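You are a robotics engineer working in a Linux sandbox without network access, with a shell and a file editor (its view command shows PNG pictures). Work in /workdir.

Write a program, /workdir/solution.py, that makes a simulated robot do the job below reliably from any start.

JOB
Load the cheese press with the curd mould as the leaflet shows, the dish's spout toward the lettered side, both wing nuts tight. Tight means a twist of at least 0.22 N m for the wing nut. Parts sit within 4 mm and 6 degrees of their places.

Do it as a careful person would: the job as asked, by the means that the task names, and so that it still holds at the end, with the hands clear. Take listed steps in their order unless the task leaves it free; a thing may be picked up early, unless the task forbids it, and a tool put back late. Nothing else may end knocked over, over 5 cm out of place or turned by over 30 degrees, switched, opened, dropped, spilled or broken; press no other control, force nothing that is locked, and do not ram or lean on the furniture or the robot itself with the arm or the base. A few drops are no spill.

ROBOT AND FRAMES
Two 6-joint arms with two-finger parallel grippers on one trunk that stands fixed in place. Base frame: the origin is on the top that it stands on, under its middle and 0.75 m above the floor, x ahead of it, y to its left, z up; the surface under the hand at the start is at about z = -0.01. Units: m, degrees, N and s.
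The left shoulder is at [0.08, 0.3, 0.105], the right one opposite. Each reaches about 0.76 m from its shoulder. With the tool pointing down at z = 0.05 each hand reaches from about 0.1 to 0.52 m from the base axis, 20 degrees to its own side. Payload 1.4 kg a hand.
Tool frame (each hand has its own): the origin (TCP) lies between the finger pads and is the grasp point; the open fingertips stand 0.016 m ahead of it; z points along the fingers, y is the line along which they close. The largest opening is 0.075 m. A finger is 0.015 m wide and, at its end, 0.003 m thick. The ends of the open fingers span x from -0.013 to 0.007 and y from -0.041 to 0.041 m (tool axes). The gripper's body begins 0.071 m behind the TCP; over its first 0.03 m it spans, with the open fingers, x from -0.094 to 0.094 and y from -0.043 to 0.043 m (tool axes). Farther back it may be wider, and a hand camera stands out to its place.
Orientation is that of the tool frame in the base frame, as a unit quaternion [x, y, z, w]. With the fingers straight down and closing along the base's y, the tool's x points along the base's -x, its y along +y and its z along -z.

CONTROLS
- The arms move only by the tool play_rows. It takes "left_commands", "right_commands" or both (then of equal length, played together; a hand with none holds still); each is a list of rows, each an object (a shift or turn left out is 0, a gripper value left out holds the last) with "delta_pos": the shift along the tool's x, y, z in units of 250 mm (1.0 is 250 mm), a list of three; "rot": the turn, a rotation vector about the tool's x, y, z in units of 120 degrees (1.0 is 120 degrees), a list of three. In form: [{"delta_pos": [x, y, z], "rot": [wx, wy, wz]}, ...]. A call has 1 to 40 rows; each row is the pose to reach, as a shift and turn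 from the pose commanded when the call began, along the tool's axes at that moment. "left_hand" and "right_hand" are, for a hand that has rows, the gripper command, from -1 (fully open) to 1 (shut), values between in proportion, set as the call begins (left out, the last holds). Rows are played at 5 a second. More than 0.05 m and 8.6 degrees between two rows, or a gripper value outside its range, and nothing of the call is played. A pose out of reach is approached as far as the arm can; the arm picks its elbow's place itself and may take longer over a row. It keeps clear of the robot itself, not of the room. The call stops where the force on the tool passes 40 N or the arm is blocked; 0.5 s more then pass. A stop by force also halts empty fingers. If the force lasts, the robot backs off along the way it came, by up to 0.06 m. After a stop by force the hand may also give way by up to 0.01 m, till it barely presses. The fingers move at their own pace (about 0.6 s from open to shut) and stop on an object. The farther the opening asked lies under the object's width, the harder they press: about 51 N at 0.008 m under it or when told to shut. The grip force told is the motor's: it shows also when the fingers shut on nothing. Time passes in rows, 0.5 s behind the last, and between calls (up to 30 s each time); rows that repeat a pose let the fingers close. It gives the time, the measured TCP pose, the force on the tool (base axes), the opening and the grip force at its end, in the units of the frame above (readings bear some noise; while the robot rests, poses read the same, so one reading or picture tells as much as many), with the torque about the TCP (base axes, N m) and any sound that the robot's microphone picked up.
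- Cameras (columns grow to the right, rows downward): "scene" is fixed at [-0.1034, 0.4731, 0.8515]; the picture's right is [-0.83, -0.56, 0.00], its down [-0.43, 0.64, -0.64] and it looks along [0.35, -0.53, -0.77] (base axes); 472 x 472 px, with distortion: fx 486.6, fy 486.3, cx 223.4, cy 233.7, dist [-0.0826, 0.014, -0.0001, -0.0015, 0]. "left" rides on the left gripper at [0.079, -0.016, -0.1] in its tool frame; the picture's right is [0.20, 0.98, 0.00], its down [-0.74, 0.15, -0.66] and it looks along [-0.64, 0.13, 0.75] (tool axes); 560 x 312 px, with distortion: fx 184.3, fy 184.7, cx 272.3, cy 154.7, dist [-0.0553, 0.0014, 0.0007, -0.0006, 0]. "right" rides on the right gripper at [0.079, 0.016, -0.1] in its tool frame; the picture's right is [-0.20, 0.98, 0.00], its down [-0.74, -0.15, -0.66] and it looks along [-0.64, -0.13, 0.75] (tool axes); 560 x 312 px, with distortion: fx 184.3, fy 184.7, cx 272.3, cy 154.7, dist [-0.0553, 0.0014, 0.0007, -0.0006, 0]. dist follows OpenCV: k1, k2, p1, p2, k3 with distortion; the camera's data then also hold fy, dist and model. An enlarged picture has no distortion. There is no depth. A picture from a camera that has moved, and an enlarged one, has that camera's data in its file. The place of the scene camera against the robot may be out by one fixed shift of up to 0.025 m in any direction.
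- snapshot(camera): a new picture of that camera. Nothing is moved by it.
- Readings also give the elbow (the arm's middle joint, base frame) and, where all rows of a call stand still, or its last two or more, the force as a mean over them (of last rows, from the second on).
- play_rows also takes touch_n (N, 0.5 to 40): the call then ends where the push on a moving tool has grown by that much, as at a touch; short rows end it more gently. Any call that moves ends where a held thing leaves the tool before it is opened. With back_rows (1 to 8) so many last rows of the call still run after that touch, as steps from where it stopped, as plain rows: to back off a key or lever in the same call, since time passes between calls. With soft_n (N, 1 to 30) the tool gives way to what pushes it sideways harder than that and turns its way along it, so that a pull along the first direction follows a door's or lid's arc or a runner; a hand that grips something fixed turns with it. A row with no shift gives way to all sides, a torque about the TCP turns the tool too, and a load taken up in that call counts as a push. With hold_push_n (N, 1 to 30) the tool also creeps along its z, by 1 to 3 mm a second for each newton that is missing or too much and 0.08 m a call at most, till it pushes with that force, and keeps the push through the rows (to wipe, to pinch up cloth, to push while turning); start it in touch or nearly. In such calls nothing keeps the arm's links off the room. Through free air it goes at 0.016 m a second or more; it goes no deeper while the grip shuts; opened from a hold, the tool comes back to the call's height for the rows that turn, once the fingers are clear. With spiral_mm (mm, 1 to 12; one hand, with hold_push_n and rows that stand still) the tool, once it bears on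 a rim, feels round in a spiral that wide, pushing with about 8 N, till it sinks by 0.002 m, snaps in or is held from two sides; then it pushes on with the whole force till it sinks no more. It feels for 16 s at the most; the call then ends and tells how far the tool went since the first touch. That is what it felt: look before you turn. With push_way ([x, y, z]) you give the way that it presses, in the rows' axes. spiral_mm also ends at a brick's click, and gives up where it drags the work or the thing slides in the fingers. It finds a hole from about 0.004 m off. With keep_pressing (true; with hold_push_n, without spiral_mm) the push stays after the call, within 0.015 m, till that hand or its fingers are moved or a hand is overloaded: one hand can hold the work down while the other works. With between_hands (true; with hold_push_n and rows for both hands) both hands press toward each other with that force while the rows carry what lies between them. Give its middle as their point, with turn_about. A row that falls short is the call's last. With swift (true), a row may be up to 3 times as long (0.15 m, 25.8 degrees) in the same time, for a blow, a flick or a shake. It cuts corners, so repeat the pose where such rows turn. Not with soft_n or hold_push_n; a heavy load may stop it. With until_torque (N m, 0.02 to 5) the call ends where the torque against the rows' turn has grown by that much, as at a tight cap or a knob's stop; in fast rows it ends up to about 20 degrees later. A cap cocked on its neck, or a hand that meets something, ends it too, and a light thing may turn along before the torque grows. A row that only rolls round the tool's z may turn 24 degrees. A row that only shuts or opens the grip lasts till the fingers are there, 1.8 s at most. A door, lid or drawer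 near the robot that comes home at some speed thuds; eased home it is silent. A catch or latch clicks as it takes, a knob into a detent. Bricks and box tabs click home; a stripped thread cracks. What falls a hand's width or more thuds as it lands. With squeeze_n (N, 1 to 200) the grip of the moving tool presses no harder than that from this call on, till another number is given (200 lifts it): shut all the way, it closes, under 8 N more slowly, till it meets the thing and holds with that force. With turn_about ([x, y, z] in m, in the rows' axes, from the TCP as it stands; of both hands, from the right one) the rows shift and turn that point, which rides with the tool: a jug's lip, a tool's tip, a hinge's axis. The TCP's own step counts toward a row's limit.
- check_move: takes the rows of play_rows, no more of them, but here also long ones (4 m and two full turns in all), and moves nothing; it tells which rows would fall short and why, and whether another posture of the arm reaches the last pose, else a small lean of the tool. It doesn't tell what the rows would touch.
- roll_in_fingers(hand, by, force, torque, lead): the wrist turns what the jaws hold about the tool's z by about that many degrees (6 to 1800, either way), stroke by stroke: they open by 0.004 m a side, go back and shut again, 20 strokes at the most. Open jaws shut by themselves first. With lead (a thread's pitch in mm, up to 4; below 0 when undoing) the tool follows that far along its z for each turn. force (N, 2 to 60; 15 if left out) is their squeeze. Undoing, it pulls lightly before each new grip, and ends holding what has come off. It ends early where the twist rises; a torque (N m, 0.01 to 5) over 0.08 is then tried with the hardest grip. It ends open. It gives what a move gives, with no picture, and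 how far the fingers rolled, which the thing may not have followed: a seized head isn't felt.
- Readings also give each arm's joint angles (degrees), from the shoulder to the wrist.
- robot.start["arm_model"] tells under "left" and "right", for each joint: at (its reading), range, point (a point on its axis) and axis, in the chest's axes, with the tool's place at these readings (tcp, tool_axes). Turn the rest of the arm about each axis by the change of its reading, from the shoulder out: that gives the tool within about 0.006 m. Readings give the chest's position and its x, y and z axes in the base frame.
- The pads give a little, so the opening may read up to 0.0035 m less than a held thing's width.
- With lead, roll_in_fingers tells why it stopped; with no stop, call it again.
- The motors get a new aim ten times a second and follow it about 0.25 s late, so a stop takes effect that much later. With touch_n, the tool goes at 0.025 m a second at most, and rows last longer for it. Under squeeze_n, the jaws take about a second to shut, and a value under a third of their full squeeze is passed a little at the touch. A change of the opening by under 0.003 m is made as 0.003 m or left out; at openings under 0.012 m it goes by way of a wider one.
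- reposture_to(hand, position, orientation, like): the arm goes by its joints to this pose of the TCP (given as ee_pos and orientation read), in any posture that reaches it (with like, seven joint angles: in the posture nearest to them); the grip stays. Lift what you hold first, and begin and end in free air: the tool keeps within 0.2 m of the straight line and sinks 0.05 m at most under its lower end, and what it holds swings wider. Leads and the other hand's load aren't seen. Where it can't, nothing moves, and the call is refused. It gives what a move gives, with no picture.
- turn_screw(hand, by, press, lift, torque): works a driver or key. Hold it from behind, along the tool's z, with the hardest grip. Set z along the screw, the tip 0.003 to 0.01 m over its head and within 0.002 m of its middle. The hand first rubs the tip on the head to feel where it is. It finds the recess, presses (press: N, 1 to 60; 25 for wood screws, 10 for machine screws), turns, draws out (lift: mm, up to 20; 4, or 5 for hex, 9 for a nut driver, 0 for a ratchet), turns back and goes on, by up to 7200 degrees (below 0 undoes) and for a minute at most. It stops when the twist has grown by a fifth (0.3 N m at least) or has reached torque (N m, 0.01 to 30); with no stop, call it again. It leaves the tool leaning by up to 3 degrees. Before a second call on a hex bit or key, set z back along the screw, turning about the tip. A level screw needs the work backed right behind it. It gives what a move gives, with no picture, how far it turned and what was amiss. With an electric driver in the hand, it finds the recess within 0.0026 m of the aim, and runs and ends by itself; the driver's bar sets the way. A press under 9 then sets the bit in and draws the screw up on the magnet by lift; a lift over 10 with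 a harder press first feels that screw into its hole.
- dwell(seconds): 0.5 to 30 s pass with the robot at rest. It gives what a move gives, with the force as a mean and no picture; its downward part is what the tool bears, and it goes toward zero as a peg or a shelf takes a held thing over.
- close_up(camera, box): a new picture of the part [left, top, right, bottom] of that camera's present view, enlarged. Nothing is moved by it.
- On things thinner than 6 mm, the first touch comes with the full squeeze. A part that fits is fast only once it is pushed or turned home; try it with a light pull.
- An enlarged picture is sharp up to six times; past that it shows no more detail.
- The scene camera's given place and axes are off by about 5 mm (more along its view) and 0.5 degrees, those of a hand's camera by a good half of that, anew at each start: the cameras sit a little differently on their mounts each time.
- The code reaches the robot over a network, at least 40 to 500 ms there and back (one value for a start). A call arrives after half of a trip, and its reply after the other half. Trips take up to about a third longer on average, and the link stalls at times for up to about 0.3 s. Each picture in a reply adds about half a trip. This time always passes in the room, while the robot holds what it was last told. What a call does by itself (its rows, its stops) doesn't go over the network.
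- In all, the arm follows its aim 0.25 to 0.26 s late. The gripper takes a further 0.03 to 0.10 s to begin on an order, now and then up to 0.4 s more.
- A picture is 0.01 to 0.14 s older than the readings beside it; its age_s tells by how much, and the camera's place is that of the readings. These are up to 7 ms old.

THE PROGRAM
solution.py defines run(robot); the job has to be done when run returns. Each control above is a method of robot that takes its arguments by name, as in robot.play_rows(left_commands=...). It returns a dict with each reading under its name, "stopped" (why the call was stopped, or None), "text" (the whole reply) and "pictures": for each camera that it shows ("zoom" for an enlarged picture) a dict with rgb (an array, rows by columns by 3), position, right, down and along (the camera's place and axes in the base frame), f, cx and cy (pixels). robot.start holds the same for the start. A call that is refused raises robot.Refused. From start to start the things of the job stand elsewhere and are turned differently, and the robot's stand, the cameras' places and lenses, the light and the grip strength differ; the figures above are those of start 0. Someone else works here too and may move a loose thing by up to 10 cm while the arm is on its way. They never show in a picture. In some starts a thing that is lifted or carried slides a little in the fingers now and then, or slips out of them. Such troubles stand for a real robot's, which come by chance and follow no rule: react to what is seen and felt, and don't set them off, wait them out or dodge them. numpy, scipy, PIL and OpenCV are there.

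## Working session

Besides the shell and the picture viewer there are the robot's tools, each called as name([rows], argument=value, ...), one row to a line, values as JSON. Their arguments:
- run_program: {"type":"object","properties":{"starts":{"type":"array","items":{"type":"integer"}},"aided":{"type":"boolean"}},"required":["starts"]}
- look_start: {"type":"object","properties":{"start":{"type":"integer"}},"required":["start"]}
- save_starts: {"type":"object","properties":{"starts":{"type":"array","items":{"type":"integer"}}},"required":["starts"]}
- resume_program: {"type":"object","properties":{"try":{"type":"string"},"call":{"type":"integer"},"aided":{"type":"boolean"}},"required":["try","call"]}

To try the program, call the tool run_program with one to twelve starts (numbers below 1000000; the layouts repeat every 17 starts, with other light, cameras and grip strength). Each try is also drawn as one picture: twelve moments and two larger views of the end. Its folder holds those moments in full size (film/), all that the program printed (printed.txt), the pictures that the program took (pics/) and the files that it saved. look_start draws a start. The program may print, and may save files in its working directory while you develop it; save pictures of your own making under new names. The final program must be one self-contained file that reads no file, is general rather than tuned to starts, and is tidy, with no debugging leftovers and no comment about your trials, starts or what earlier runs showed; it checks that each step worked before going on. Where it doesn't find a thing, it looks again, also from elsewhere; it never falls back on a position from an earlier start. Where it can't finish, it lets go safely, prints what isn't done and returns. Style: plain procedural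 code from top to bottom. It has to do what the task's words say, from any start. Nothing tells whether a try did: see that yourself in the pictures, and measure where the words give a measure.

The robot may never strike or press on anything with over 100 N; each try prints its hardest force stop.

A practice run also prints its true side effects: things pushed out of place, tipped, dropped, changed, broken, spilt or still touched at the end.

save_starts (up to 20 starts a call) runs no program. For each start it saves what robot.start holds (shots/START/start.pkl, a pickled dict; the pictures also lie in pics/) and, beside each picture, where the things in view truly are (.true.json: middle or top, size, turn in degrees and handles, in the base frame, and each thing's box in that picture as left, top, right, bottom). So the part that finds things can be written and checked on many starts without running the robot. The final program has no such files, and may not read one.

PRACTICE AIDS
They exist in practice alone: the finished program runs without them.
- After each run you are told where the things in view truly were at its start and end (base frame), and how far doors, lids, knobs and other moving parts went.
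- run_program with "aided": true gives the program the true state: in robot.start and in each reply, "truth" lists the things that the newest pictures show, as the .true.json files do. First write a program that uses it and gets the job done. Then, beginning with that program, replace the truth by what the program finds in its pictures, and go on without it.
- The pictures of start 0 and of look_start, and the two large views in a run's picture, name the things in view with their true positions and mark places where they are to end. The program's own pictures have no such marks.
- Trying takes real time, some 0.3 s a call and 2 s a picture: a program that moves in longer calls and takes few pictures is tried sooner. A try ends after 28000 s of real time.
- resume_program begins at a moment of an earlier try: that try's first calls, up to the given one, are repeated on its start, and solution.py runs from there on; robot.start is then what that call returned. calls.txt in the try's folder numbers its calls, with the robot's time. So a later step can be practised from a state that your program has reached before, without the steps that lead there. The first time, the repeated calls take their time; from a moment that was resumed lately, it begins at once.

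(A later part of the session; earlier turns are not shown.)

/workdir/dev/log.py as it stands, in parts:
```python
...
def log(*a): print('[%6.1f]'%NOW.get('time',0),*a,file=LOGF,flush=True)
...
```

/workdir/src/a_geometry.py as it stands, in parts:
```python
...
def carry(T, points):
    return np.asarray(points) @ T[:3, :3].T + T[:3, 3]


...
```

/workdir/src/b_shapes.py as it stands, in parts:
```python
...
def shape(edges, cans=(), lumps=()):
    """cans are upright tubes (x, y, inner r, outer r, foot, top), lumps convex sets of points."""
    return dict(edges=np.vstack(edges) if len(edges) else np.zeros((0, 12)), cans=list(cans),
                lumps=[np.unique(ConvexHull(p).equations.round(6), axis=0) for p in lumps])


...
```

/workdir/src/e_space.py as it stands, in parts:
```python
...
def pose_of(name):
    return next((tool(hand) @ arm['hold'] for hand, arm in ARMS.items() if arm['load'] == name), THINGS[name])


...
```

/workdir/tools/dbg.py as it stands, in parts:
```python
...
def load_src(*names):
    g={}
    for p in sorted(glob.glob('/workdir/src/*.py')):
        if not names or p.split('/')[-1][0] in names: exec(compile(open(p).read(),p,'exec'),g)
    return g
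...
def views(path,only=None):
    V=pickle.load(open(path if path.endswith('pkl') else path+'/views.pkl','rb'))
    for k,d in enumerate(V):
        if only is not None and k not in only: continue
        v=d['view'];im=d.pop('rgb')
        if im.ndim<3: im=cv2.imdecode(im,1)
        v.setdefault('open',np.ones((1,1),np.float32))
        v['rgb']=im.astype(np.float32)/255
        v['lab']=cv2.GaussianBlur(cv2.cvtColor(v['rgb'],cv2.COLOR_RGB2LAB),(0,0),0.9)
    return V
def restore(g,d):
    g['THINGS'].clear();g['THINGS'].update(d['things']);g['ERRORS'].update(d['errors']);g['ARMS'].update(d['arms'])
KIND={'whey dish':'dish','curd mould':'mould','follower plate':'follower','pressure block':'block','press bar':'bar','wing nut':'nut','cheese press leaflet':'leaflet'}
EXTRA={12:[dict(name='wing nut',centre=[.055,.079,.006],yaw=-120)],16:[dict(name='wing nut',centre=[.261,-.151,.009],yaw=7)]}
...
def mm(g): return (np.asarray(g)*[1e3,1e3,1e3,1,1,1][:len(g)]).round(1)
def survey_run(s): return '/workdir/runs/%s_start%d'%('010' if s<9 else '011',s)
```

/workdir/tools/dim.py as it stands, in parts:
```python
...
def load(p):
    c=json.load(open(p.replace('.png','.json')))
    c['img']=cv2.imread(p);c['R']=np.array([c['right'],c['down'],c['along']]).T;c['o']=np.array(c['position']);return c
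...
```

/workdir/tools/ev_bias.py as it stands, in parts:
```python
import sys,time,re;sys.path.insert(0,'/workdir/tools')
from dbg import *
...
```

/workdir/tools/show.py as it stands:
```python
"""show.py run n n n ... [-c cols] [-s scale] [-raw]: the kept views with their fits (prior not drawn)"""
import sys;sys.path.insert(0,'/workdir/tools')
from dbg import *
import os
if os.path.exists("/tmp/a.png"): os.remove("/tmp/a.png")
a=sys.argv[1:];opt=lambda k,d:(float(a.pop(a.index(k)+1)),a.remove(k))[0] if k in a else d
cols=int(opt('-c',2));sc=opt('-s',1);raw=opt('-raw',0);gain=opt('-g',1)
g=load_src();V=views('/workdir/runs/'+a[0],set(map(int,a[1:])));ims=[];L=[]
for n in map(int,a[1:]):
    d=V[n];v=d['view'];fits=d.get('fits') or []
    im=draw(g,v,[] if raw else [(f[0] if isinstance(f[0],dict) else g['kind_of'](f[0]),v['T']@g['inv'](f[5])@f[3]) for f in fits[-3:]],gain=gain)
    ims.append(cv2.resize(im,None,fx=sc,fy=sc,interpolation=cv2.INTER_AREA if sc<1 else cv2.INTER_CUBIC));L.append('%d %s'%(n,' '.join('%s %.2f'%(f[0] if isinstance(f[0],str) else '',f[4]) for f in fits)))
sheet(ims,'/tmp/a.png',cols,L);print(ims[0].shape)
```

```bash
cd /workdir && grep CHECKPOINT runs/034_start40/log.txt; awk '/CHECKPOINT bar/{f=1} f' runs/034_start40/log.txt | sed -E 's/ +/ /g' | cut -c1-150 | sed -n 18,85p
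```

```text
[ 224.2] CHECKPOINT dish call 83
[ 333.6] CHECKPOINT mould call 121
[ 443.3] CHECKPOINT follower call 160
[ 532.3] CHECKPOINT block call 202
[ 683.2] CHECKPOINT bar call 254
[ 722.0] observe first nut True [-142.2 -92.5 0.1] y146.1 t0.0
[ 725.3] glide right True miss [-0.1 0.3 -0.9 -0.5 0.2 -0.4] F[0. 1. 1.]
[ 725.3] settle right off 0.6 [-0.1 0.3 -0.9 -0.5 0.2 -0.4]
[ 725.3] fit_part #120 first nut share 0.58 step [-0.4 0.7 2.1 0.5 0.1 0.1]
[ 725.3] observe first nut True [-142.5 -93.2 0.1] y146.3 t0.0
[ 731.4] settle right off 1.9 [ 1.4 0.8 1.7 0.1 -0.2 0.2]
[ 733.8] glide right True miss [-0.8 -0.9 -1.4 -0.4 -0. 0.3] F[ 2. -0. 4.]
[ 744.1] settle right off 0.2 [ 0.1 -0.2 0. -0.1 -0.1 0.2]
[ 744.1] fit_part #121 first nut share 0.60 step [-0.6 0.4 0.3 0.1 0. 0.2]
[ 744.1] observe first nut True [-142.9 -93.2 0. ] y146.5 t0.0
[ 746.8] jaws right 0.000 -> 0.0224 51N call 272
[ 749.5] glide right True miss [ 0.1 -0.7 1.3 0.5 -0.1 0. ] F[ 0. -0. -2.]
[ 749.5] fit_part #122 first nut share 0.59 step [ 0.6 0.1 -0.1 0.9 0.1 -0.3]
[ 749.5] check_hold True part [-142.3 -93.7 41.2] y146.1 t1.4
[ 749.5] take first nut True
[ 749.5] lookout [ 0. 0. -0. 0. 0. 0.]
[ 762.0] travel right q[ 44. 18. 62. 84. 70. -50.] miss [ 1.8 -0.5 -3.3 -0.4 0.2 -0.8]
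[ 762.0] fit_part #123,124 first nut share 0.53 step [-0.1 -0.2 0.2 0.5 0.2 -0. ]
[ 762.0] check_hold True part [ 1.8 94.2 196.9] y-80.8 t0.5
[ 762.0] fit_press #125,123,124 press share 0.46 step [-2.8 6.1 -0. 1.1 0.4 -0.6]
[ 762.0] fit_press #125,123,124 press share 0.46 step [-0.1 0.1 -0.1 0.1 -0. -0. ]
[ 762.0] sight_press True [ 0.7 0.7 -0.3 -0.5 0.8 -0.2]
[ 767.4] glide right True miss [-0.7 0.6 -2.7 -0.5 0.4 0.2] F[4. 3. 4.]
[ 767.4] settle right off 1.9 [-0.7 0.6 -2.7 -0.5 0.4 0.2]
[ 767.4] fit_part #126,127 first nut share 0.57 step [-0. -0.1 0.1 0.2 0. -0. ]
[ 767.4] check_hold True part [ -0.9 95.2 180.4] y-79.9 t0.5
[ 767.4] fit_press #128,126,127 press share 0.45 step [-3. 0.1 -0.1 -0.1 0.2 0.4]
[ 767.4] sight_press True [ 0.4 0.7 -0.4 -0.7 0.9 -0.1]
[ 780.7] settle right off 0.5 [-0. 0.3 -0.6 0.1 0. 0.1]
[ 780.7] fit_part #129,130 first nut share 0.56 step [ 0. -0.1 -0. 0.1 -0.1 0.1]
[ 780.7] check_hold True part [ -0. 95.2 174.4] y-79.8 t0.2
[ 780.7] fit_press #131,129,130 press share 0.66 step [ 2.4 0.2 0.7 0.1 -0.3 -0.1]
[ 780.7] sight_press True [ 0.5 0.7 -0.2 -0.7 0.8 -0.1]
[ 799.2] settle right off 1.0 [-0.4 -0.3 1.6 0.1 -0.3 -0.1]
[ 799.2] fit_part #132,133 first nut share 0.56 step [ 0. 0. -0. 0.1 -0. -0. ]
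[ 799.2] check_hold True part [ -0.3 94.8 176.6] y-80.1 t0.4
[ 799.2] fit_press #134,132,133 press share 0.71 step [ 0.2 -0.2 0.2 -0.1 -0. -0.1]
[ 799.2] sight_press True [ 0.5 0.7 -0.1 -0.7 0.7 -0.1]
[ 805.8] note STOP stopped in row 12 (right hand): the held thing left the tool; the commanded pose is now the measured one | time: 805.8 left_ee_pos:
[ 807.0] steady stopped in row 12 (right hand): the held thing left the tool; the commanded pose is now the measured one
[ 808.1] ease right miss [ 0.8 -0.1 2. -0.1 -0.2 -0.1] F[-1. -0. -0.]
[ 813.9] stir [ 3.1 -1.1 -5.1 0.2 -0.5 -0.3] F[-1. -1. -1.]
[ 824.5] ease right miss [ 1.7 -0.2 3.8 0.4 -0.4 -0. ] F[0. 1. 2.]
[ 826.0] glide right True miss [-0.7 0.5 2.5 -0. -0.1 0.2] F[-2. -4. -4.]
[ 826.0] lookout [ 0. -0. 0. 0. -0. 0.]
[ 833.9] travel right q[ 44. 18. 61. 84. 70. -49.] miss [ 2.4 -1.7 1.3 -0.1 -0.2 -0.6]
[ 833.9] check_hold False part [ 2.7 93.4 201.3] y-80.6 t0.2
[ 833.9] TROUBLE the first nut has slipped
[ 833.9] forget first nut
[ 849.2] travel right q[-100. 12. 67. 82. 90. 0.] miss [-1.7 0.1 -1.6 -0. 0. -0. ]
[ 852.1] jaws right 0.075 -> 0.0745 0N call 308
[ 873.0] travel right q[ 82. 21. 93. 72. 129. -81.] miss [-2.7 2. 0.7 0.5 0.4 -0.2]
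[ 873.0] fit_part #139 first nut share 0.16 step [ -8.9 -4.4 0.1 -0. -0. 116. ]
[ 873.0] fit_part #139 first nut-lying share 0.16 step [ 6.2 1. 1.4 0. 0. 84.1]
[ 873.0] fit_part #139 first nut-upturned share 0.11 step [ 6.5 2.4 0.4 -0. 0. 94.7]
[ 873.0] recognise scene first nut []
[ 873.0] fit_part #141 first nut share 0.10 step [ 2.2 1.8 6.7 -0.5 -1. 130.8]
[ 873.0] fit_part #141 first nut-lying share 0.22 step [ 29.6 -14.4 0.9 -1.5 -1. 81.6]
[ 873.0] fit_part #141 first nut-upturned share 0.11 step [ 37.2 -10.6 13.5 -1. -0.1 95.1]
[ 873.0] recognise right first nut []
[ 873.0] fit_part #142 first nut share 0.13 step [-22.5 -5.6 -30.3 -1.4 0.3 87.2]
[ 873.0] fit_part #142 first nut-lying share 0.28 step [-14.3 -6.2 -28.2 -1.6 3.1 -2.7]
[ 873.0] fit_part #142 first nut-upturned share 0.22 step [-24.5 -1.3 -11.5 -0.7 1. 3.2]
[ 873.0] recognise right first nut []
[ 883.7] jaws left 0.075 -> 0.0749 0N call 317
[ 904.0] travel right q[-100. 12. 67. 82. 90. 0.] miss [-2.3 0.1 5.1 -1.1 0.3 -0.1]
[ 915.5] travel left q[ 22. -2. 112. 70. 59. 82.] miss [ 1.9 0.2 -0.4 0.1 -0.3 -0.2]
[ 915.5] fit_part #144 first nut share 0.00 step [0. 0. 0. 0. 0. 0.]
```

```bash
cd /workdir && grep -n "nut" src/b_shapes.py; sed -n '/^def wing/,/^SHAPES/p' src/b_shapes.py | head -40; python3 tools/show.py 034_start40 122 132 133 134 135 136 -c 3; grep -E "TROUBLE|STOP|take |forget|start_thread" runs/034_start36/log.txt | cut -c1-140 | tail -14; grep -h "held thing left" runs/0[23]*/log.txt | wc -l
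```

```text
99:    nut=shape(
127:          'nut-lying': shift(z=0.0048) @ turn(y=112) @ shift(z=-0.015) @ turn(z=90),
128:          'nut-upturned': shift(z=0.0233) @ turn(y=180) @ turn(z=90)}
132:SHAPES.update({kind: toppled('nut', [ring(0.012, -0.0001, n=32), ring(0.012, 0.002, n=32), ring(0.0042, -0.0001, light=1, n=24)]
133:                             + wing_edges(), FALLEN[kind]) for kind in ('nut-lying', 'nut-upturned')})
def wing_edges():
    edges = []
    for s in (1, -1):
        for (r0, z0), (r1, z1) in zip(WING, WING[1:]):
            out = unit(np.array([s * (z1 - z0), 0, r0 - r1]))
            edges += [line((s * r0, y, z0), (s * r1, y, z1), out, pitch=0.002) for y in (0.0018, -0.0018)]
    return edges


def rod_end(y):
    return np.vstack([tube((0, y, 0.15), (0, y, 0.168), 0.004, pitch=0.002), ring(0.003, ROD_TOP, light=-1, y=y, n=24),
                      ring(0.004, ROD_TOP - 0.001, -1, y=y, n=24)])


def board_edges():
    corner = carry(BOARD, [(0, -0.21, 0), (0, -0.21, 0.297), (0, 0.21, 0.297), (0, 0.21, 0)])
    return [line(p, q, unit(p + q - 2 * corner.mean(0)), pitch=0.008) for p, q in zip(corner, np.roll(corner, 1, 0))]


RODS = (ROD_Y, -ROD_Y)
WING = np.array([(8, 4), (13.8, 4), (21.2, 13), (21.1, 16.5), (19.3, 21.7), (17.3, 23.3), (12.6, 22.8), (8, 13.4)]) / 1000
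BOARD = shift(z=0.008) @ turn(y=30.5)
SPOUT = [line((0.060, s * y, 0.020), (0.088, s * y, 0.020), (0, s, 0), light=k, pitch=0.002)
         for s in (1, -1) for y, k in ((0.011, -1), (0.009, 1))]
SHAPES = dict(
(312, 560, 3)
[2713.8]   forget second nut-lying
[2713.8]  take second nut-lying False
[3594.6] TROUBLE the second nut is nowhere to be seen
[3642.9]   forget second nut-lying
[3642.9]  take second nut-lying False
[4215.6]   forget second nut-upturned
[4215.6]  take second nut-upturned False
[4492.3]   forget second nut-lying
[4492.3]  take second nut-lying False
[4701.8]   forget second nut-lying
[4701.8]  take second nut-lying False
[4918.1]   forget second nut-lying
[4918.1]  take second nut-lying False
[4918.1] TROUBLE the second nut is nowhere to be seen
128
```

View /tmp/a.png

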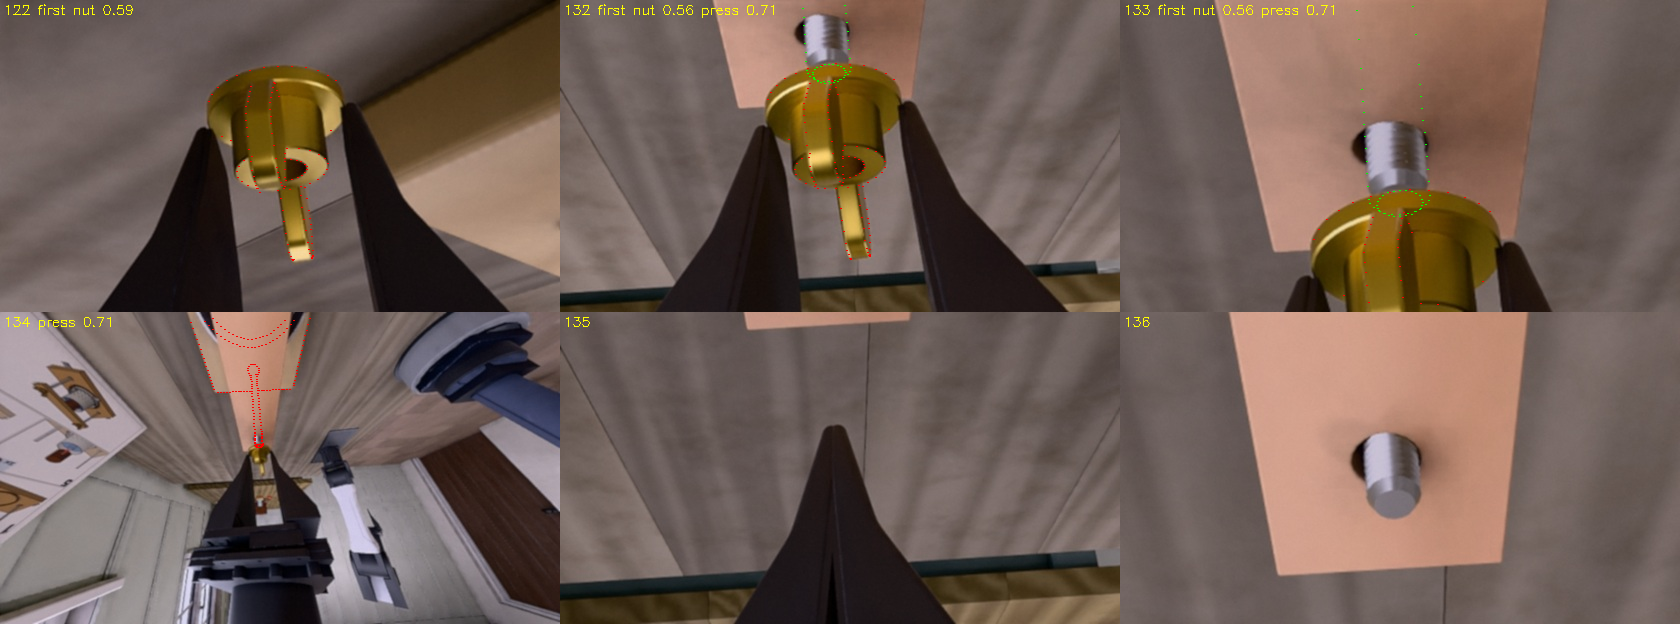

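```bash
cd /workdir && sed -n 99,104p src/b_shapes.py; python3 - <<'E'
import glob,re
for d in sorted(glob.glob('runs/02[5-9]_*')+glob.glob('runs/03[24]_*')):
    try: L=open(d+'/log.txt').read().split('\n')
    except: continue
    out=[];cur=None
    for i,l in enumerate(L):
        m=re.search(r'best_grip (\w+ nut\S*) \S+ (\w+) (b\S+) (o\d+)',l)
        if m: cur=m.group(2)[0]+m.group(3)+m.group(4)
        elif 'best_grip' in l: cur=None
        m=re.search(r'jaws \w+ 0.000 -> (\S+)',l)
        if m and cur:
            out.append('| %s %.1f'%(cur,1e3*float(m.group(1))));cur=None;t0=float(l[1:l.index(']')])
        if 'held thing left' in l and 'STOP' in l and out: out.append('LEFT@%.0f'%(float(l[1:l.index(']')])-t0))
        if 'start_thread' in l: out.append('ok')
        if ' stir ' in l and out: out.append('s')
    if out: print(d[5:],' '.join(out))
E
```

```text
    nut=shape(
        [ring(0.0042, 0.013, light=1, n=24), ring(0.0078, 0.013, light=-1, n=24), ring(0.012, 0.002, -1, n=32),
         ring(0.012, 0.0, 1, n=32)] + wing_edges(),
        [(0, 0, 0, 0.0076, 0, 0.0127), (0, 0, 0, 0.0117, 0, 0.0017)],
        [np.array([(s * r, y, z) for y in (-0.0016, 0.0016) for r, z in 0.97 * WING + 0.0004]) for s in (1, -1)]))

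027_start11 | rb-30o60 42.1 s s ok | rb10o60 42.1 LEFT@11 | rb-15o36 14.6 s ok
027_start16 | lb-35o60 42.2 s ok | rb-25o36 14.4 s s ok
027_start17 | rb-25o36 14.9 s ok | rb-10o36 14.9 s s ok
027_start20 | rb-15o36 20.8 s ok | rb-20o36 14.7 s ok
027_start23 | lb-20o36 22.7 s ok | rb0o36 14.7 | rb-20o36 14.7 s ok
027_start24 | lb-20o60 42.1 s ok | rb-10o60 42.1 s ok
027_start25 | lb-15o36 14.0 s ok | rb-20o36 14.7 s ok
027_start27 | rb20o36 14.8 | rb-25o36 22.6 s ok | rb-20o36 22.6 s s ok
027_start30 | lb-35o36 3.1 | lb30o36 14.9 | lb-15o36 14.9 s ok | rb-20o36 14.9 s ok
027_start32 | lb-10o36 14.8 s ok | rb-25o36 21.1 s ok
029_start0 | rb0o36 14.8 | rb-10o36 14.8
029_start12 | rb0o60 42.1 | rb-45o60 42.1
029_start15 | lb-25o36 22.6 | rb-15o36 20.9
029_start2 | rb0o36 14.8 | lb-35o42 20.9
029_start4 | rb-25o36 13.9 | rb-10o36 20.8
029_start6 | rb5o42 14.6
029_start8 | rb0o36 22.6 | lb10o36 14.7
029_start9 | rb-15o36 14.7 | rb-5o36 14.7
032_start1 | lb-20o36 20.7 s ok | rb-45o36 14.8 s ok
032_start18 | lb-20o36 14.8 s ok | rb-45o36 14.8 s | rb-40o42 21.1 s ok
032_start19 | lb-25o60 42.4 s ok | rb-25o36 14.8 s s ok
032_start20 | rb-20o36 22.7 s ok | rb-20o36 20.8 s ok
032_start22 | lb-30o42 21.1 s ok | rb-40o36 13.5 | lb-20o36 14.8 s ok
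032_start26 | lb-15o42 20.7 s ok | rb-25o36 14.4 s ok
032_start29 | lb-35o42 2.9 | lb30o42 14.2 | lb-15o36 20.6 s ok | rb-20o36 14.7 s ok
032_start3 | rb-20o36 14.8 s ok | rb-20o36 14.8 s ok
032_start31 | lb-25o36 14.9 s ok | rb-20o36 20.8 s ok
032_start33 | lb-35o60 42.0 s ok | rb-20o42 20.7 s ok
032_start5 | lb-30o42 21.0 s ok | rb-35o36 14.0 | lb-20o36 22.7 s ok
034_start21 | rb-25o36 22.6 s ok | rb-20o36 22.6 s ok
034_start28 | rb20o42 14.4 | lb-10o36 14.7 s ok | rb-15o36 14.7 s ok
034_start31 | lb-25o36 14.9 s ok | rb-25o36 14.5 s ok
034_start34 | rb-25o36 14.6 s ok | rb-10o36 21.0 s ok
034_start36 | lb-25o60 42.2 s ok | rb-25o36 22.8 LEFT@45 s | rb-25o36 14.6 s s s s | lb-30o36 2.7 s ok
034_start40 | rb-25o36 22.4 LEFT@59 s
034_start41 | lb-20o36 14.8 s ok | rb15o36 14.8 | rb-15o36 22.7 s ok
034_start42 | lb-15o36 22.6 s ok | rb-20o36 14.6 s s ok
034_start44 | rb15o42 21.0 | lb-20o36 14.7 s ok | rb-20o36 14.7 s ok
034_start45 | rb-30o60 42.1 s s | rb-30o60 42.1 s s s s ok | rb-35o42 20.7 s ok
034_start47 | rb15o42 21.1 | lb-15o36 21.1 s ok | rb-20o36 21.1 s s s s ok
034_start49 | lb-15o36 14.7 s ok | rb-25o36 22.6 s ok
```

```bash
cd /workdir && awk '/CHECKPOINT bar/{f=1} f' runs/034_start47/log.txt | grep -E "check_hold|ease|stir|start_thread|on_rod|twist|screw_down|nip|STOP|TROUBLE|SOUND|CHECK|best_stroke" | sed -E 's/ +/ /g' | cut -c1-130 | awk 'NR<62'; grep -E "nip|screw_down" runs/034_start47/log.txt
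```

```text
[ 655.9] CHECKPOINT bar call 257
[ 740.7] check_hold True part [-246.6 -173.2 41.3] y2.9 t2.0
[ 748.1] check_hold True part [-152.2 -69.9 70.2] y88.2 t0.6
[ 819.4] check_hold True part [-150.7 -68.4 36.6] y67.9 t0.4
[ 828.7] check_hold True part [ 0.5 95.1 198. ] y169.1 t0.5
[ 834.1] check_hold True part [ 1.4 94.6 182.7] y170.1 t0.2
[ 847.1] check_hold True part [ -0.3 94.7 174. ] y170.0 t0.4
[ 854.3] check_hold True part [ -0.2 95.4 174.3] y169.8 t0.2
[ 861.7] ease left miss [ 0.1 0.3 4. -0.4 -0.5 -0.2] F[ 2. -2. 4.]
[ 867.3] stir [ 0.2 -0.3 -1.2 -0.5 -0.6 -0.2] F[-4. 3. -2.]
[ 877.5] ease left miss [-0.1 -2.1 -9.8 0.2 1.3 0.1] F[-1. 1. -7.]
[ 882.5] ease left miss [ 0.2 -0.3 -0.5 -0.2 0.4 0. ] F[ 1. 0. -0.]
[ 886.6] start_thread None
[ 886.6] best_stroke left b-20 mid 322 half 60
[ 886.6] best_stroke left b-20 mid 322 half 60
[ 892.8] on_rod True [ 0. 95.1 168.4] y69.9 t0.2 [(-109.0, 0, 0.161)]
[ 899.4] on_rod True [ 0. 95. 168.2] y69.4 t0.2 [(-109.0, 0, 0.161)]
[ 903.3] twist F[-3. 0. 1.] M[0.13 0.06 0.07] o13.9
[ 908.9] on_rod True [ 0. 95. 168.1] y59.4 t0.1 [(-119.0, 0, 0.161)]
[ 916.2] note STOP stopped in row 2 (left hand): the force on the tool passed its limit at 40 N (the readings are from after the s
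[ 919.9] on_rod True [ -0. 95. 168.] y39.4 t0.1 [(-139.0, 0, 0.16)]
[ 922.7] screw_down first nut True at 27
[ 922.7] CHECKPOINT first nut call 348
[ 968.1] check_hold True part [ 9.2 -256.2 41. ] y27.2 t0.4
[ 974.0] check_hold True part [ -0.3 -94.7 199.5] y69.9 t0.2
[ 979.2] check_hold True part [ -0.2 -95.2 182.5] y69.7 t0.2
[ 986.6] check_hold True part [ 0.6 -94.9 174.1] y69.9 t0.3
[ 993.9] ease right miss [-0.2 0.1 1.1 -0.2 -0.1 -0.1] F[2. 2. 2.]
[ 999.5] stir [ 0.8 0.5 -4.4 0.8 -0.5 -0.3] F[-4. -2. -3.]
[1009.6] ease right miss [-0.5 1.2 2.7 0.7 -0.6 0.1] F[-1. -1. -1.]
[1018.7] check_hold True part [ -0.6 -96.1 201.1] y69.4 t1.0
[1023.0] check_hold True part [ -0.8 -94.8 182.5] y70.5 t0.2
[1035.3] check_hold True part [ -0.5 -94.6 175. ] y70.0 t0.5
[1052.6] check_hold True part [ 0.4 -95.6 175.3] y69.9 t0.2
[1059.8] ease right miss [ 0. 0.1 0.8 -0.2 0.1 0.2] F[0. 1. 1.]
[1071.0] stir [ 4.6 1.8 -4.6 0.9 -1. -0.2] F[-3. -1. -1.]
[1081.1] ease right miss [ 2.7 2.3 -6.5 -0.3 0.2 -0.2] F[ 0. -1. -4.]
[1090.3] check_hold True part [ -0.2 -96.7 199.1] y69.7 t3.0
[1094.6] check_hold True part [ 1.3 -95.4 184.1] y70.2 t0.8
[1103.2] check_hold True part [ -0.2 -94.9 175.5] y69.5 t0.6
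[1110.5] ease right miss [-0.7 0.8 1. 0.1 0.1 0.2] F[4. 0. 3.]
[1124.2] stir [ 1.5 3.8 -4.3 1.4 -0.8 0.1] F[-3. -0. -1.]
[1134.4] ease right miss [-1.6 -0.2 1.8 0.4 -0.6 0.3] F[-2. -1. -2.]
[1143.6] check_hold True part [ -0.9 -93.6 200.2] y70.2 t1.7
[1148.0] check_hold True part [ 0. -95.1 182.9] y70.0 t0.9
[1155.8] check_hold True part [ 0.2 -95.1 174.5] y70.0 t0.1
[1163.0] check_hold True part [ -0.4 -95.1 175.8] y70.3 t0.2
[1175.2] check_hold True part [ 0. -95. 175.2] y69.8 t0.1
[1182.3] ease right miss [0.5 0.8 0.8 0.1 0.1 0. ] F[1. 0. 0.]
[1198.3] stir [ 1.4 3.6 -5.3 0.7 -0.4 0.2] F[-2. 0. -1.]
[1208.5] ease right miss [ 3.9 1.9 -10. -0.8 0. -0.4] F[ 1. 0. -5.]
[1213.4] ease right miss [ 0.6 -0.1 -0.8 -0.6 0. 0. ] F[1. 1. 1.]
[1217.1] start_thread None
[1217.1] best_stroke right b-25 mid 41 half 60
[1217.1] best_stroke right b-25 mid 41 half 60
[1223.3] on_rod True [ 0.2 -95.1 166.1] y-30.7 t0.2 [(-139.0, 0, 0.16), (-28.0, 0, 0.161)]
[1229.8] on_rod True [ 0. -95. 166.1] y-29.8 t0.1 [(-139.0, 0, 0.16), (-28.0, 0, 0.161)]
[1234.2] twist F[-2. -4. -0.] M[0.18 0.08 0.09] o13.9
[1239.6] on_rod True [ -0. -95. 165.9] y-41.4 t0.1 [(-139.0, 0, 0.16), (-41.0, 0, 0.161)]
[1251.2] twist F[-1. -4. -4.] M[-0.06 0.15 0.08] o13.9
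[1255.0] on_rod True [ 0. -95. 165.4] y-178.7 t0.1 [(-139.0, 0, 0.16), (-177.0, 0, 0.16)]
[ 922.7]  screw_down first nut True at 27
[1749.8]  screw_down second nut True at 2873
[1801.0]  nip first nut 0.37
[1841.2]  nip second nut 0.57
[1872.3]  nip first nut 0.57
[1895.3]  nip second nut 0.51
```

```bash
cd /workdir && cat > tools/ev_thread.py <<'E'
import sys,re;sys.path.insert(0,'/workdir/tools')
from dbg import *
g=load_src();globals().update({k:v for k,v in g.items() if k not in('mm',)})
for pat in sys.argv[1:]:
  for r in sorted(glob.glob('/workdir/runs/'+pat)):
    V=pickle.load(open(r+'/views.pkl','rb'));L=open(r+'/log.txt').read().split('\n')
    last=None
    for i,l in enumerate(L):
        m=re.search(r'fit_part #(\d+)\S* (\w+ nut) share',l)
        if m: last=int(m.group(1)),m.group(2)
        elif 'fit_part' in l: last=None
        if ' stir ' in l and last:
            d=V[last[0]];h=d['tag'];restore(g,d)
            if h=='scene' or not d['arms'][h]['load']: continue
            T=pose_of(last[1]);ts=[t for t in d['truth'] if t['name']=='wing nut' and t['centre'][2]>.1]
            t=min(ts,key=lambda t:np.linalg.norm(np.array(t['centre'])[:2]-T[:2,3])) if ts else None
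            fin=[u for e in V[last[0]:] for u in e['truth'] if u['name']=='wing nut' and t and np.linalg.norm(np.subtract(u['centre'],t['centre'])[:2])<.015 and u['tilt']==0 and not e['arms'][h]['load']]
            e1=[x for x in L[i-3:i] if 'ease' in x];e2=[x for x in L[i:i+4] if 'ease' in x]
            f=lambda s:np.array(re.search(r'\[([^]]*)\]',s[9:]).group(1).split(),float)
            ok=any('start_thread' in x for x in L[i:i+8])
            H=d['arms'][h]['hold']
            print(r[-11:].strip('/')[1:].replace('start',''),'OK ' if ok else 'NO ',h[0],'o%.0f'%(1e3*d['arms'][h]['opening']),'hub',mm(carry(H,(0,0,.009)))[[0,2]],'tilt',t and t['tilt'],'off',mm(np.subtract(t['centre'],fin[0]['centre'])).astype(int) if fin else None,'low',f(e1[-1])[2] if e1 else None,'stir',f(l)[:3],'pull',f(e2[0])[2] if e2 else None)
E
python3 tools/ev_thread.py '034_*' '032_start1[89]' '027_start1[167]' | sed -E 's/ +/ /g; s/\[ /[/g'; grep -B5 -A3 "STOP .*limit" runs/034_start49/log.txt | cut -c1-150; grep -h STOP runs/034_*/log.txt | sed -E 's/.*hand\): //; s/\|.*//; s/[0-9.]+/N/g' | sort | uniq -c
```

```text
34_21 OK r o23 hub [-0.9 11.4] tilt 1 off [-1 0 6] low 4.2 stir [0.3 -0.1 -0.8] pull -9.2
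34_21 OK r o23 hub [-1.3 11.1] tilt 1 off [0 0 5] low 3.8 stir [0.1 -1.1 -1.3] pull -10.3
34_28 OK l o15 hub [0.1 11. ] tilt 1 off [0 0 6] low 4.7 stir [0.1 -0.1 -0.5] pull -9.5
34_28 OK r o15 hub [-0.4 11.7] tilt 0 off [0 -4 9] low 1.0 stir [2. -0.6 -4.2] pull -9.8
34_31 OK l o15 hub [-0.2 12.9] tilt 0 off [0 0 8] low 4.3 stir [0.3 -0.6 -0.6] pull -10.9
34_31 OK r o14 hub [-2.3 15.3] tilt 0 off [-1 -4 10] low 1.5 stir [1.1 3.1 -4.1] pull -10.0
34_34 OK r o14 hub [-1.9 14.5] tilt 0 off [0 0 0] low 5.7 stir [2.9 -0.5 1.1] pull -9.9
34_34 OK r o21 hub [-3. 9.5] tilt 1 off [0 -2 8] low 0.8 stir [0.5 1.8 -4.3] pull -9.9
34_36 OK l o42 hub [-0.3 13.8] tilt 1 off [0 0 7] low 3.1 stir [0.7 0. -1.9] pull -10.7
34_36 NO r o23 hub [-0.8 9.8] tilt 1 off [-11 9 14] low 1.7 stir [-1.8 3.9 -3. ] pull 6.8
34_36 NO r o14 hub [-2.1 7.2] tilt 22 off None low 10.1 stir [2.2 0. 5.3] pull 1.3
34_36 NO r o14 hub [-2.9 5.7] tilt 19 off None low 10.7 stir [2.5 2.9 5.8] pull -4.7
34_36 NO r o14 hub [-3.6 6.5] tilt 17 off None low 9.5 stir [3.1 1.9 4.8] pull -1.8
34_36 NO r o14 hub [-3.6 6.5] tilt 17 off None low 9.5 stir [3.2 -2.5 4.3] pull -4.9
34_36 OK l o3 hub [1.6 8.6] tilt 14 off None low 13.4 stir [1.5 -0.5 8.8] pull -9.9
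34_40 NO r o22 hub [0.9 10.3] tilt 1 off None low 2.0 stir [3.1 -1.1 -5.1] pull 3.8
34_41 OK l o15 hub [-1.9 14.5] tilt 1 off [0 0 8] low 3.7 stir [1.2 -0. -1.4] pull -10.1
34_41 OK r o23 hub [0.6 9.1] tilt 1 off [-1 0 7] low 3.9 stir [0.9 -0.8 -1.3] pull -10.1
34_42 OK l o23 hub [-0.1 9.6] tilt 1 off [-1 0 6] low 3.8 stir [0. -0.9 -1.1] pull -10.6
34_42 NO r o15 hub [-3.7 13.6] tilt 1 off [1 -5 9] low 1.0 stir [1.6 -0.8 -4.7] pull 4.0
34_42 OK r o15 hub [-3.8 13.7] tilt 0 off [0 -5 10] low 0.5 stir [3.1 1.2 -4.7] pull -10.0
34_44 OK l o15 hub [-0.4 12.4] tilt 0 off [1 0 7] low 3.7 stir [0.5 -0.2 -1.8] pull -10.1
34_44 OK r o15 hub [0.2 13.2] tilt 0 off [-1 -3 10] low 1.4 stir [0.9 0.4 -3.8] pull -10.3
34_45 NO r o42 hub [1.5 14.1] tilt 0 off [-1 -3 10] low 2.5 stir [0.2 -1.5 0.4] pull 4.9
34_45 NO r o42 hub [1.4 13.5] tilt 1 off [1 -4 3] low 2.9 stir [-1. -1.7 1.1] pull -2.1
34_45 NO r o42 hub [0.6 14.2] tilt 0 off [0 -5 6] low 4.2 stir [0.2 -1.4 -1.7] pull 8.3
34_45 NO r o42 hub [0.5 13.8] tilt 1 off [1 -9 8] low 2.1 stir [-0.5 -0.2 0.5] pull 9.5
34_45 NO r o42 hub [-0.1 13.8] tilt 1 off [1 -8 9] low 1.4 stir [-0.9 1.4 -3.3] pull -0.5
34_45 OK r o42 hub [-0.1 13.6] tilt 1 off [-2 -5 12] low 2.0 stir [3.1 3.3 -2.8] pull -9.8
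34_45 OK r o21 hub [-0.9 11.9] tilt 2 off [0 -6 9] low 4.2 stir [1.2 3.6 -1.7] pull -9.8
34_47 OK l o21 hub [0. 10.6] tilt 1 off [-1 1 6] low 4.0 stir [0.2 -0.3 -1.2] pull -9.8
34_47 NO r o21 hub [-4.1 11.9] tilt 0 off [-1 -4 9] low 1.1 stir [0.8 0.5 -4.4] pull 2.7
34_47 NO r o21 hub [-3.8 11.4] tilt 1 off [-1 -5 11] low 0.8 stir [4.6 1.8 -4.6] pull -6.5
34_47 NO r o14 hub [-3.4 16.5] tilt 1 off [0 -5 11] low 1.0 stir [1.5 3.8 -4.3] pull 1.8
34_47 OK r o14 hub [-4.5 17.2] tilt 0 off [-1 -4 11] low 0.8 stir [1.4 3.6 -5.3] pull -10.0
34_49 OK l o15 hub [-0.4 12.7] tilt 1 off [0 0 6] low 3.2 stir [0.3 -1.3 -2.3] pull -9.2
34_49 OK r o23 hub [0.7 10.8] tilt 1 off [0 -5 10] low 1.1 stir [0.7 3.2 -5.4] pull -10.1
32_18 OK l o15 hub [-1. 13.] tilt 1 off [0 1 7] low 3.7 stir [0.8 -0.9 -1.3] pull -10.4
32_18 NO r o15 hub [1.2 13. ] tilt 2 off [-3 0 9] low 3.3 stir [1.5 -0.4 -1. ] pull 4.9
32_18 OK r o21 hub [-3.4 11.8] tilt 1 off [1 -3 8] low 2.9 stir [1.5 2.3 -2.1] pull -9.9
32_19 OK l o42 hub [-0.7 13.8] tilt 1 off [-1 1 7] low 4.7 stir [0.8 -0.2 -0.8] pull -10.5
32_19 NO r o15 hub [-5.3 14.3] tilt 1 off [1 -4 10] low 1.2 stir [0. -1.2 -4. ] pull 4.7
32_19 OK r o14 hub [-5.4 14.4] tilt 0 off [1 -4 10] low 1.3 stir [0.5 4.6 -4.1] pull -10.1
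27_11 NO r o42 hub [1.1 13.3] tilt 1 off [0 -2 8] low 2.8 stir [-2. -2.6 2.3] pull 6.6
27_11 OK r o42 hub [0.1 13.4] tilt 1 off [0 -5 6] low 5.7 stir [-0.2 0.5 -2.3] pull -9.5
27_11 OK r o15 hub [-2.6 12.7] tilt 1 off [1 -1 9] low 0.8 stir [1.6 -1.3 -4.3] pull -9.8
27_16 OK l o42 hub [0.6 11.7] tilt 0 off [-2 -1 7] low 5.0 stir [0.3 -0.3 -0.6] pull -10.1
27_16 NO r o14 hub [-6.3 14.6] tilt 6 off [0 -4 9] low 2.3 stir [1.1 -0.4 -3.2] pull 0.4
27_16 OK r o14 hub [-5.7 14.5] tilt 0 off [0 -3 10] low 1.5 stir [0.5 4.1 -3.8] pull -10.2
27_17 OK r o15 hub [0. 12.6] tilt 1 off [0 -1 6] low 4.7 stir [0.2 0.7 -0.8] pull -10.0
27_17 NO r o15 hub [1.2 11.4] tilt 2 off [0 1 9] low 2.6 stir [0.9 -0.3 -2.6] pull 1.0
27_17 OK r o14 hub [2.8 11.9] tilt 2 off [-1 1 9] low 2.9 stir [2.3 2.3 -2.3] pull -10.5
[1770.6]   twist F[-2. -5. -1.] M[-0.13  0.14  0.1 ] o13.7
[1774.6]     fit_part #234 second nut share 0.60 step [ 3.2 -2.4  1.7  0.  -0.7 -2.8]
[1774.6]    observe second nut True [  0.  -95.  163.4] y-169.0 t0.0
[1774.6]   on_rod True [  0.  -95.  163.4] y-169.0 t0.0 [(103.0, 0, 0.155), (-169.0, 0, 0.159)]
[1780.9]   settle right off 2.0 [-0.8  1.5 -1.5 -0.1  0.6  0.3]
[1783.9]   note STOP stopped in row 10 (right hand): the force on the tool passed its limit at 40 N (the readings are from after the stop); the comman
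[1785.1]   steady stopped in row 10 (right hand): the force on the tool passed its limit at 40 N (the readings are from after the stop); the commanded
[1788.3]   jaws right 0.060 -> 0.0595 0N call 574
[1788.3]     fit_part #235 second nut share 0.59 step [-0.3  0.5  0.   0.  -0.1 -0.5]
      2 the force on the tool passed its limit at N N (the readings are from after the stop); the commanded pose is now the measured one 
      3 the held thing left the tool; the commanded pose is now the measured one 
     10 the torque grew by the amount asked; the commanded pose is now the measured one 
```

```bash
cd /workdir && awk -F'[][]' '$2>1175 && $2<1790' runs/034_start36/log.txt | grep -E "fit_part|check_hold|jaws|ease|stir|TROUBLE|start_thread|on_rod|best_grip|forget" | sed -E 's/ +/ /g; s/second nut //' | cut -c1-100 | awk 'NR<14 || NR>48' | head -62; awk -F'[][]' '$2>970 && $2<990' runs/034_start47/log.txt | grep -E "fit_press" | cut -c1-120
```

```text
[1183.5] fit_part #180 share 0.66 step [ 0.9 0.4 0.8 0.3 0. -0.1]
[1185.8] jaws right 0.000 -> 0.0146 56N call 445
[1188.2] fit_part #181 share 0.24 step [ 1. -0.8 3.6 0.4 -0.2 -3.4]
[1188.2] fit_part #182 share 0.34 step [-0.2 -1.4 4.9 -1.9 12.3 -3. ]
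[1188.2] fit_part #183 share 0.39 step [-3.1 -1.7 6.4 -1.9 13.5 -3.3]
[1188.2] check_hold True part [-102. -117.2 46.2] y6.3 t13.9
[1198.0] fit_part #184,185 share 0.35 step [-0.4 0.5 1.2 -1.1 0.6 -0.3]
[1198.0] fit_part #186 share 0.36 step [ 0. -1.2 0.8 -2.7 -0.3 -0.3]
[1198.0] check_hold True part [ 1.6 -99.1 201. ] y99.1 t3.2
[1206.9] fit_part #188,189 share 0.34 step [ 0.4 -0.9 -0.1 -1. -0.7 -0.1]
[1206.9] fit_part #190 share 0.36 step [ 0.5 -2.2 0.2 -1. -0.4 -0.2]
[1206.9] check_hold True part [ 0.7 -97.8 181.4] y99.8 t1.5
[1219.3] fit_part #192,193 share 0.31 step [ 0.6 -1.4 0.5 -1.2 -0.9 -0.1]
[1457.7] fit_part #231,232 share 0.43 step [ 0. 0.3 -0. 0.8 -0. 0. ]
[1457.7] check_hold True part [ 0.6 -95.1 176.1] y100.0 t1.1
[1474.4] fit_part #234,235 share 0.43 step [ 0.2 -0.4 0.1 -0.3 -0.5 0.1]
[1474.4] check_hold True part [ -0.1 -93.8 176.1] y100.3 t0.3
[1485.8] fit_part #237,238 share 0.45 step [ 0. -0.1 -0. -0.2 -0. -0.1]
[1485.8] check_hold True part [ 0.3 -95.4 175. ] y100.0 t0.6
[1492.3] ease right miss [ 0.1 -0.3 9.5 0.9 -0.9 -0.1] F[-1. -0. 3.]
[1508.1] stir [ 3.2 -2.5 4.3 -0.1 -0.8 -0.6] F[-4. -3. -0.]
[1518.0] ease right miss [ 0.3 -3.6 -4.9 -1.2 0.2 -0.3] F[-0. -3. -3.]
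[1519.5] TROUBLE the does not take on its thread
[1523.4] fit_part #240 share 0.43 step [-0.6 -0.2 -0.7 0.3 -0.8 -0.1]
[1523.4] check_hold True part [-101.6 -117.6 66.9] y9.2 t1.0
[1534.6] jaws right 0.036 -> 0.0354 0N call 572
[1537.1] best_grip 2.8 right b-25 o36
[1538.5] jaws right 0.036 -> 0.0360 0N call 574
[1541.5] fit_part #241 share 0.43 step [ 3.2 4.4 10.1 0.8 -1.1 -6.5]
[1543.7] fit_part #242 share 0.40 step [ 0.2 0.7 -2.7 -1.1 -0.4 -0.8]
[1546.5] fit_part #243 share 0.30 step [ 0.6 -2.7 -1.3 -0.3 0.1 -0.4]
[1546.5] fit_part #244 share 0.32 step [-0.7 -2.6 0. -0.3 -0.3 -1.8]
[1546.5] forget second nut
[1546.5] fit_part #246 share 0.29 step [ 0. 2.7 1.3 0. -0.1 28.6]
[1546.5] fit_part #246 second nut-lying share 0.23 step [ 6.7 4.9 2.6 0.8 -0.4 176. ]
[1546.5] fit_part #246 second nut-upturned share 0.22 step [ -0.8 7.8 2.2 0. 0. 106. ]
[1552.0] jaws right 0.075 -> 0.0751 0N call 584
[1559.1] fit_part #248 share 0.25 step [ 7.1 2.3 1.1 0. -0. 22.4]
[1559.1] fit_part #248 second nut-lying share 0.24 step [ 8. 6.6 2.3 -0. -0. 106.8]
[1559.1] fit_part #248 second nut-upturned share 0.27 step [ 7.4 -0.7 -0.4 -0.1 -0. 69.1]
[1559.1] fit_part #250 share 0.43 step [-2.7 0.7 -6.3 -1.2 -0.7 10.2]
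[1559.1] fit_part #250 second nut-lying share 0.16 step [-8.2 4.8 -6.4 -0.4 0.1 57.5]
[1559.1] fit_part #250 second nut-upturned share 0.28 step [ 0.8 -0.5 -21.9 -2. -0.1 -11.4]
[1559.1] fit_part #251 share 0.07 step [-16.5 11.6 6.3 0. 2.4 -17.5]
[1559.1] fit_part #251 second nut-lying share 0.18 step [ 3. -4.5 0.5 -0.4 -0.1 -0.1]
[1559.1] fit_part #251 second nut-upturned share 0.09 step [-0.5 -1. -0.5 -0.1 0.1 31.6]
[1567.2] jaws left 0.075 -> 0.0751 0N call 591
[1589.7] fit_part #253 share 0.28 step [ 0. 3. 0.9 0. -0.1 29.1]
[1589.7] fit_part #253 second nut-lying share 0.20 step [ -0.7 8.4 1.7 -0.1 -0.1 109.8]
[1589.7] fit_part #253 second nut-upturned share 0.14 step [ 0.4 -5. -1.7 0. -0. -3.1]
[1589.7] fit_part #255 share 0.32 step [-2.6 1.3 8.7 -0.7 -2.9 4.3]
[1589.7] fit_part #255 second nut-lying share 0.14 step [ 6.5 -3.2 6.4 2.1 6.4 -154.2]
[1589.7] fit_part #255 second nut-upturned share 0.19 step [-1.6 4.2 -4.4 0.4 0.5 7.1]
[1589.7] fit_part #256 share 0.24 step [ -3. -3.3 0.6 -0.6 0.6 -38.2]
[1589.7] fit_part #256 second nut-lying share 0.24 step [ -1.3 12. -15. 1.5 1.4 15.4]
[1589.7] fit_part #256 second nut-upturned share 0.35 step [ -2.3 8.8 -12.9 1.2 1.3 22.2]
[1589.7] fit_part #257 share 0.23 step [ -8. 12.9 -10.4 1.4 0.1 41.3]
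[1589.7] fit_part #257 second nut-lying share 0.17 step [-34.9 13.9 1.7 -0.1 3. 80.6]
[1589.7] fit_part #257 second nut-upturned share 0.18 step [ 0.6 15.1 -19.5 0.2 -2.1 133.8]
[1599.8] jaws right 0.075 -> 0.0751 0N call 602
[1622.9] fit_part #259 share 0.00 step [0. 0. 0. 0. 0. 0.]
[1622.9] fit_part #259 second nut-lying share 0.12 step [-9.5 -4.5 -1.2 -0. -0. 76.7]
[ 974.0]    fit_press #151,149,150 press share 0.43 step [-5.8 -5.3  3.6 -0.2  0.   1. ]
[ 974.0]    fit_press #151,149,150 press share 0.42 step [-0.1  0.  -0.   0.   0.  -0. ]
[ 979.2]    fit_press #154,152,153 press share 0.44 step [-0.6 -1.7 -0.  -0.2  0.3 -0.3]
[ 986.6]    fit_press #157,155,156 press share 0.43 step [ 1.4 -0.6  0.1 -0.3 -0.2  0. ]
```

```bash
cd /workdir && python3 tools/show.py 034_start36 180 183 241 250 -c 4 -s 0.75 && cp /tmp/a.png /tmp/b.png && python3 tools/show.py 034_start47 151 157 156 -c 3 && python3 - <<'E'
import cv2,numpy as np
a=cv2.imread('/tmp/a.png');b=cv2.imread('/tmp/b.png')
w=max(a.shape[1],b.shape[1]);p=lambda i:np.pad(i,((0,0),(0,w-i.shape[1]),(0,0)))
cv2.imwrite('/tmp/a.png',np.vstack([p(b),p(a)]))
import pickle
V=pickle.load(open('runs/034_start36/views.pkl','rb'))
for n in (176,180,181,240,241,250): print(n,[(t['centre'],t['yaw'],t['tilt']) for t in V[n]['truth'] if 'nut' in t['name']])
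E
```

```text
(234, 420, 3)
(312, 560, 3)
176 [([0.301, 0.188, 0.167], 0.0, 0), ([0.227, -0.033, 0.007], 16.0, 0)]
180 [([0.301, 0.188, 0.167], 0.0, 0), ([0.227, -0.033, 0.007], 16.0, 0)]
181 [([0.301, 0.188, 0.167], 0.0, 0), ([0.231, -0.033, 0.048], 6.0, 2)]
240 [([0.301, 0.188, 0.167], 0.0, 0), ([0.231, -0.03, 0.071], 9.0, 19)]
241 [([0.301, 0.188, 0.167], 0.0, 0), ([0.233, -0.029, 0.01], 10.0, 19)]
250 [([0.301, 0.188, 0.167], 0.0, 0), ([0.233, -0.029, 0.01], 10.0, 19)]
```

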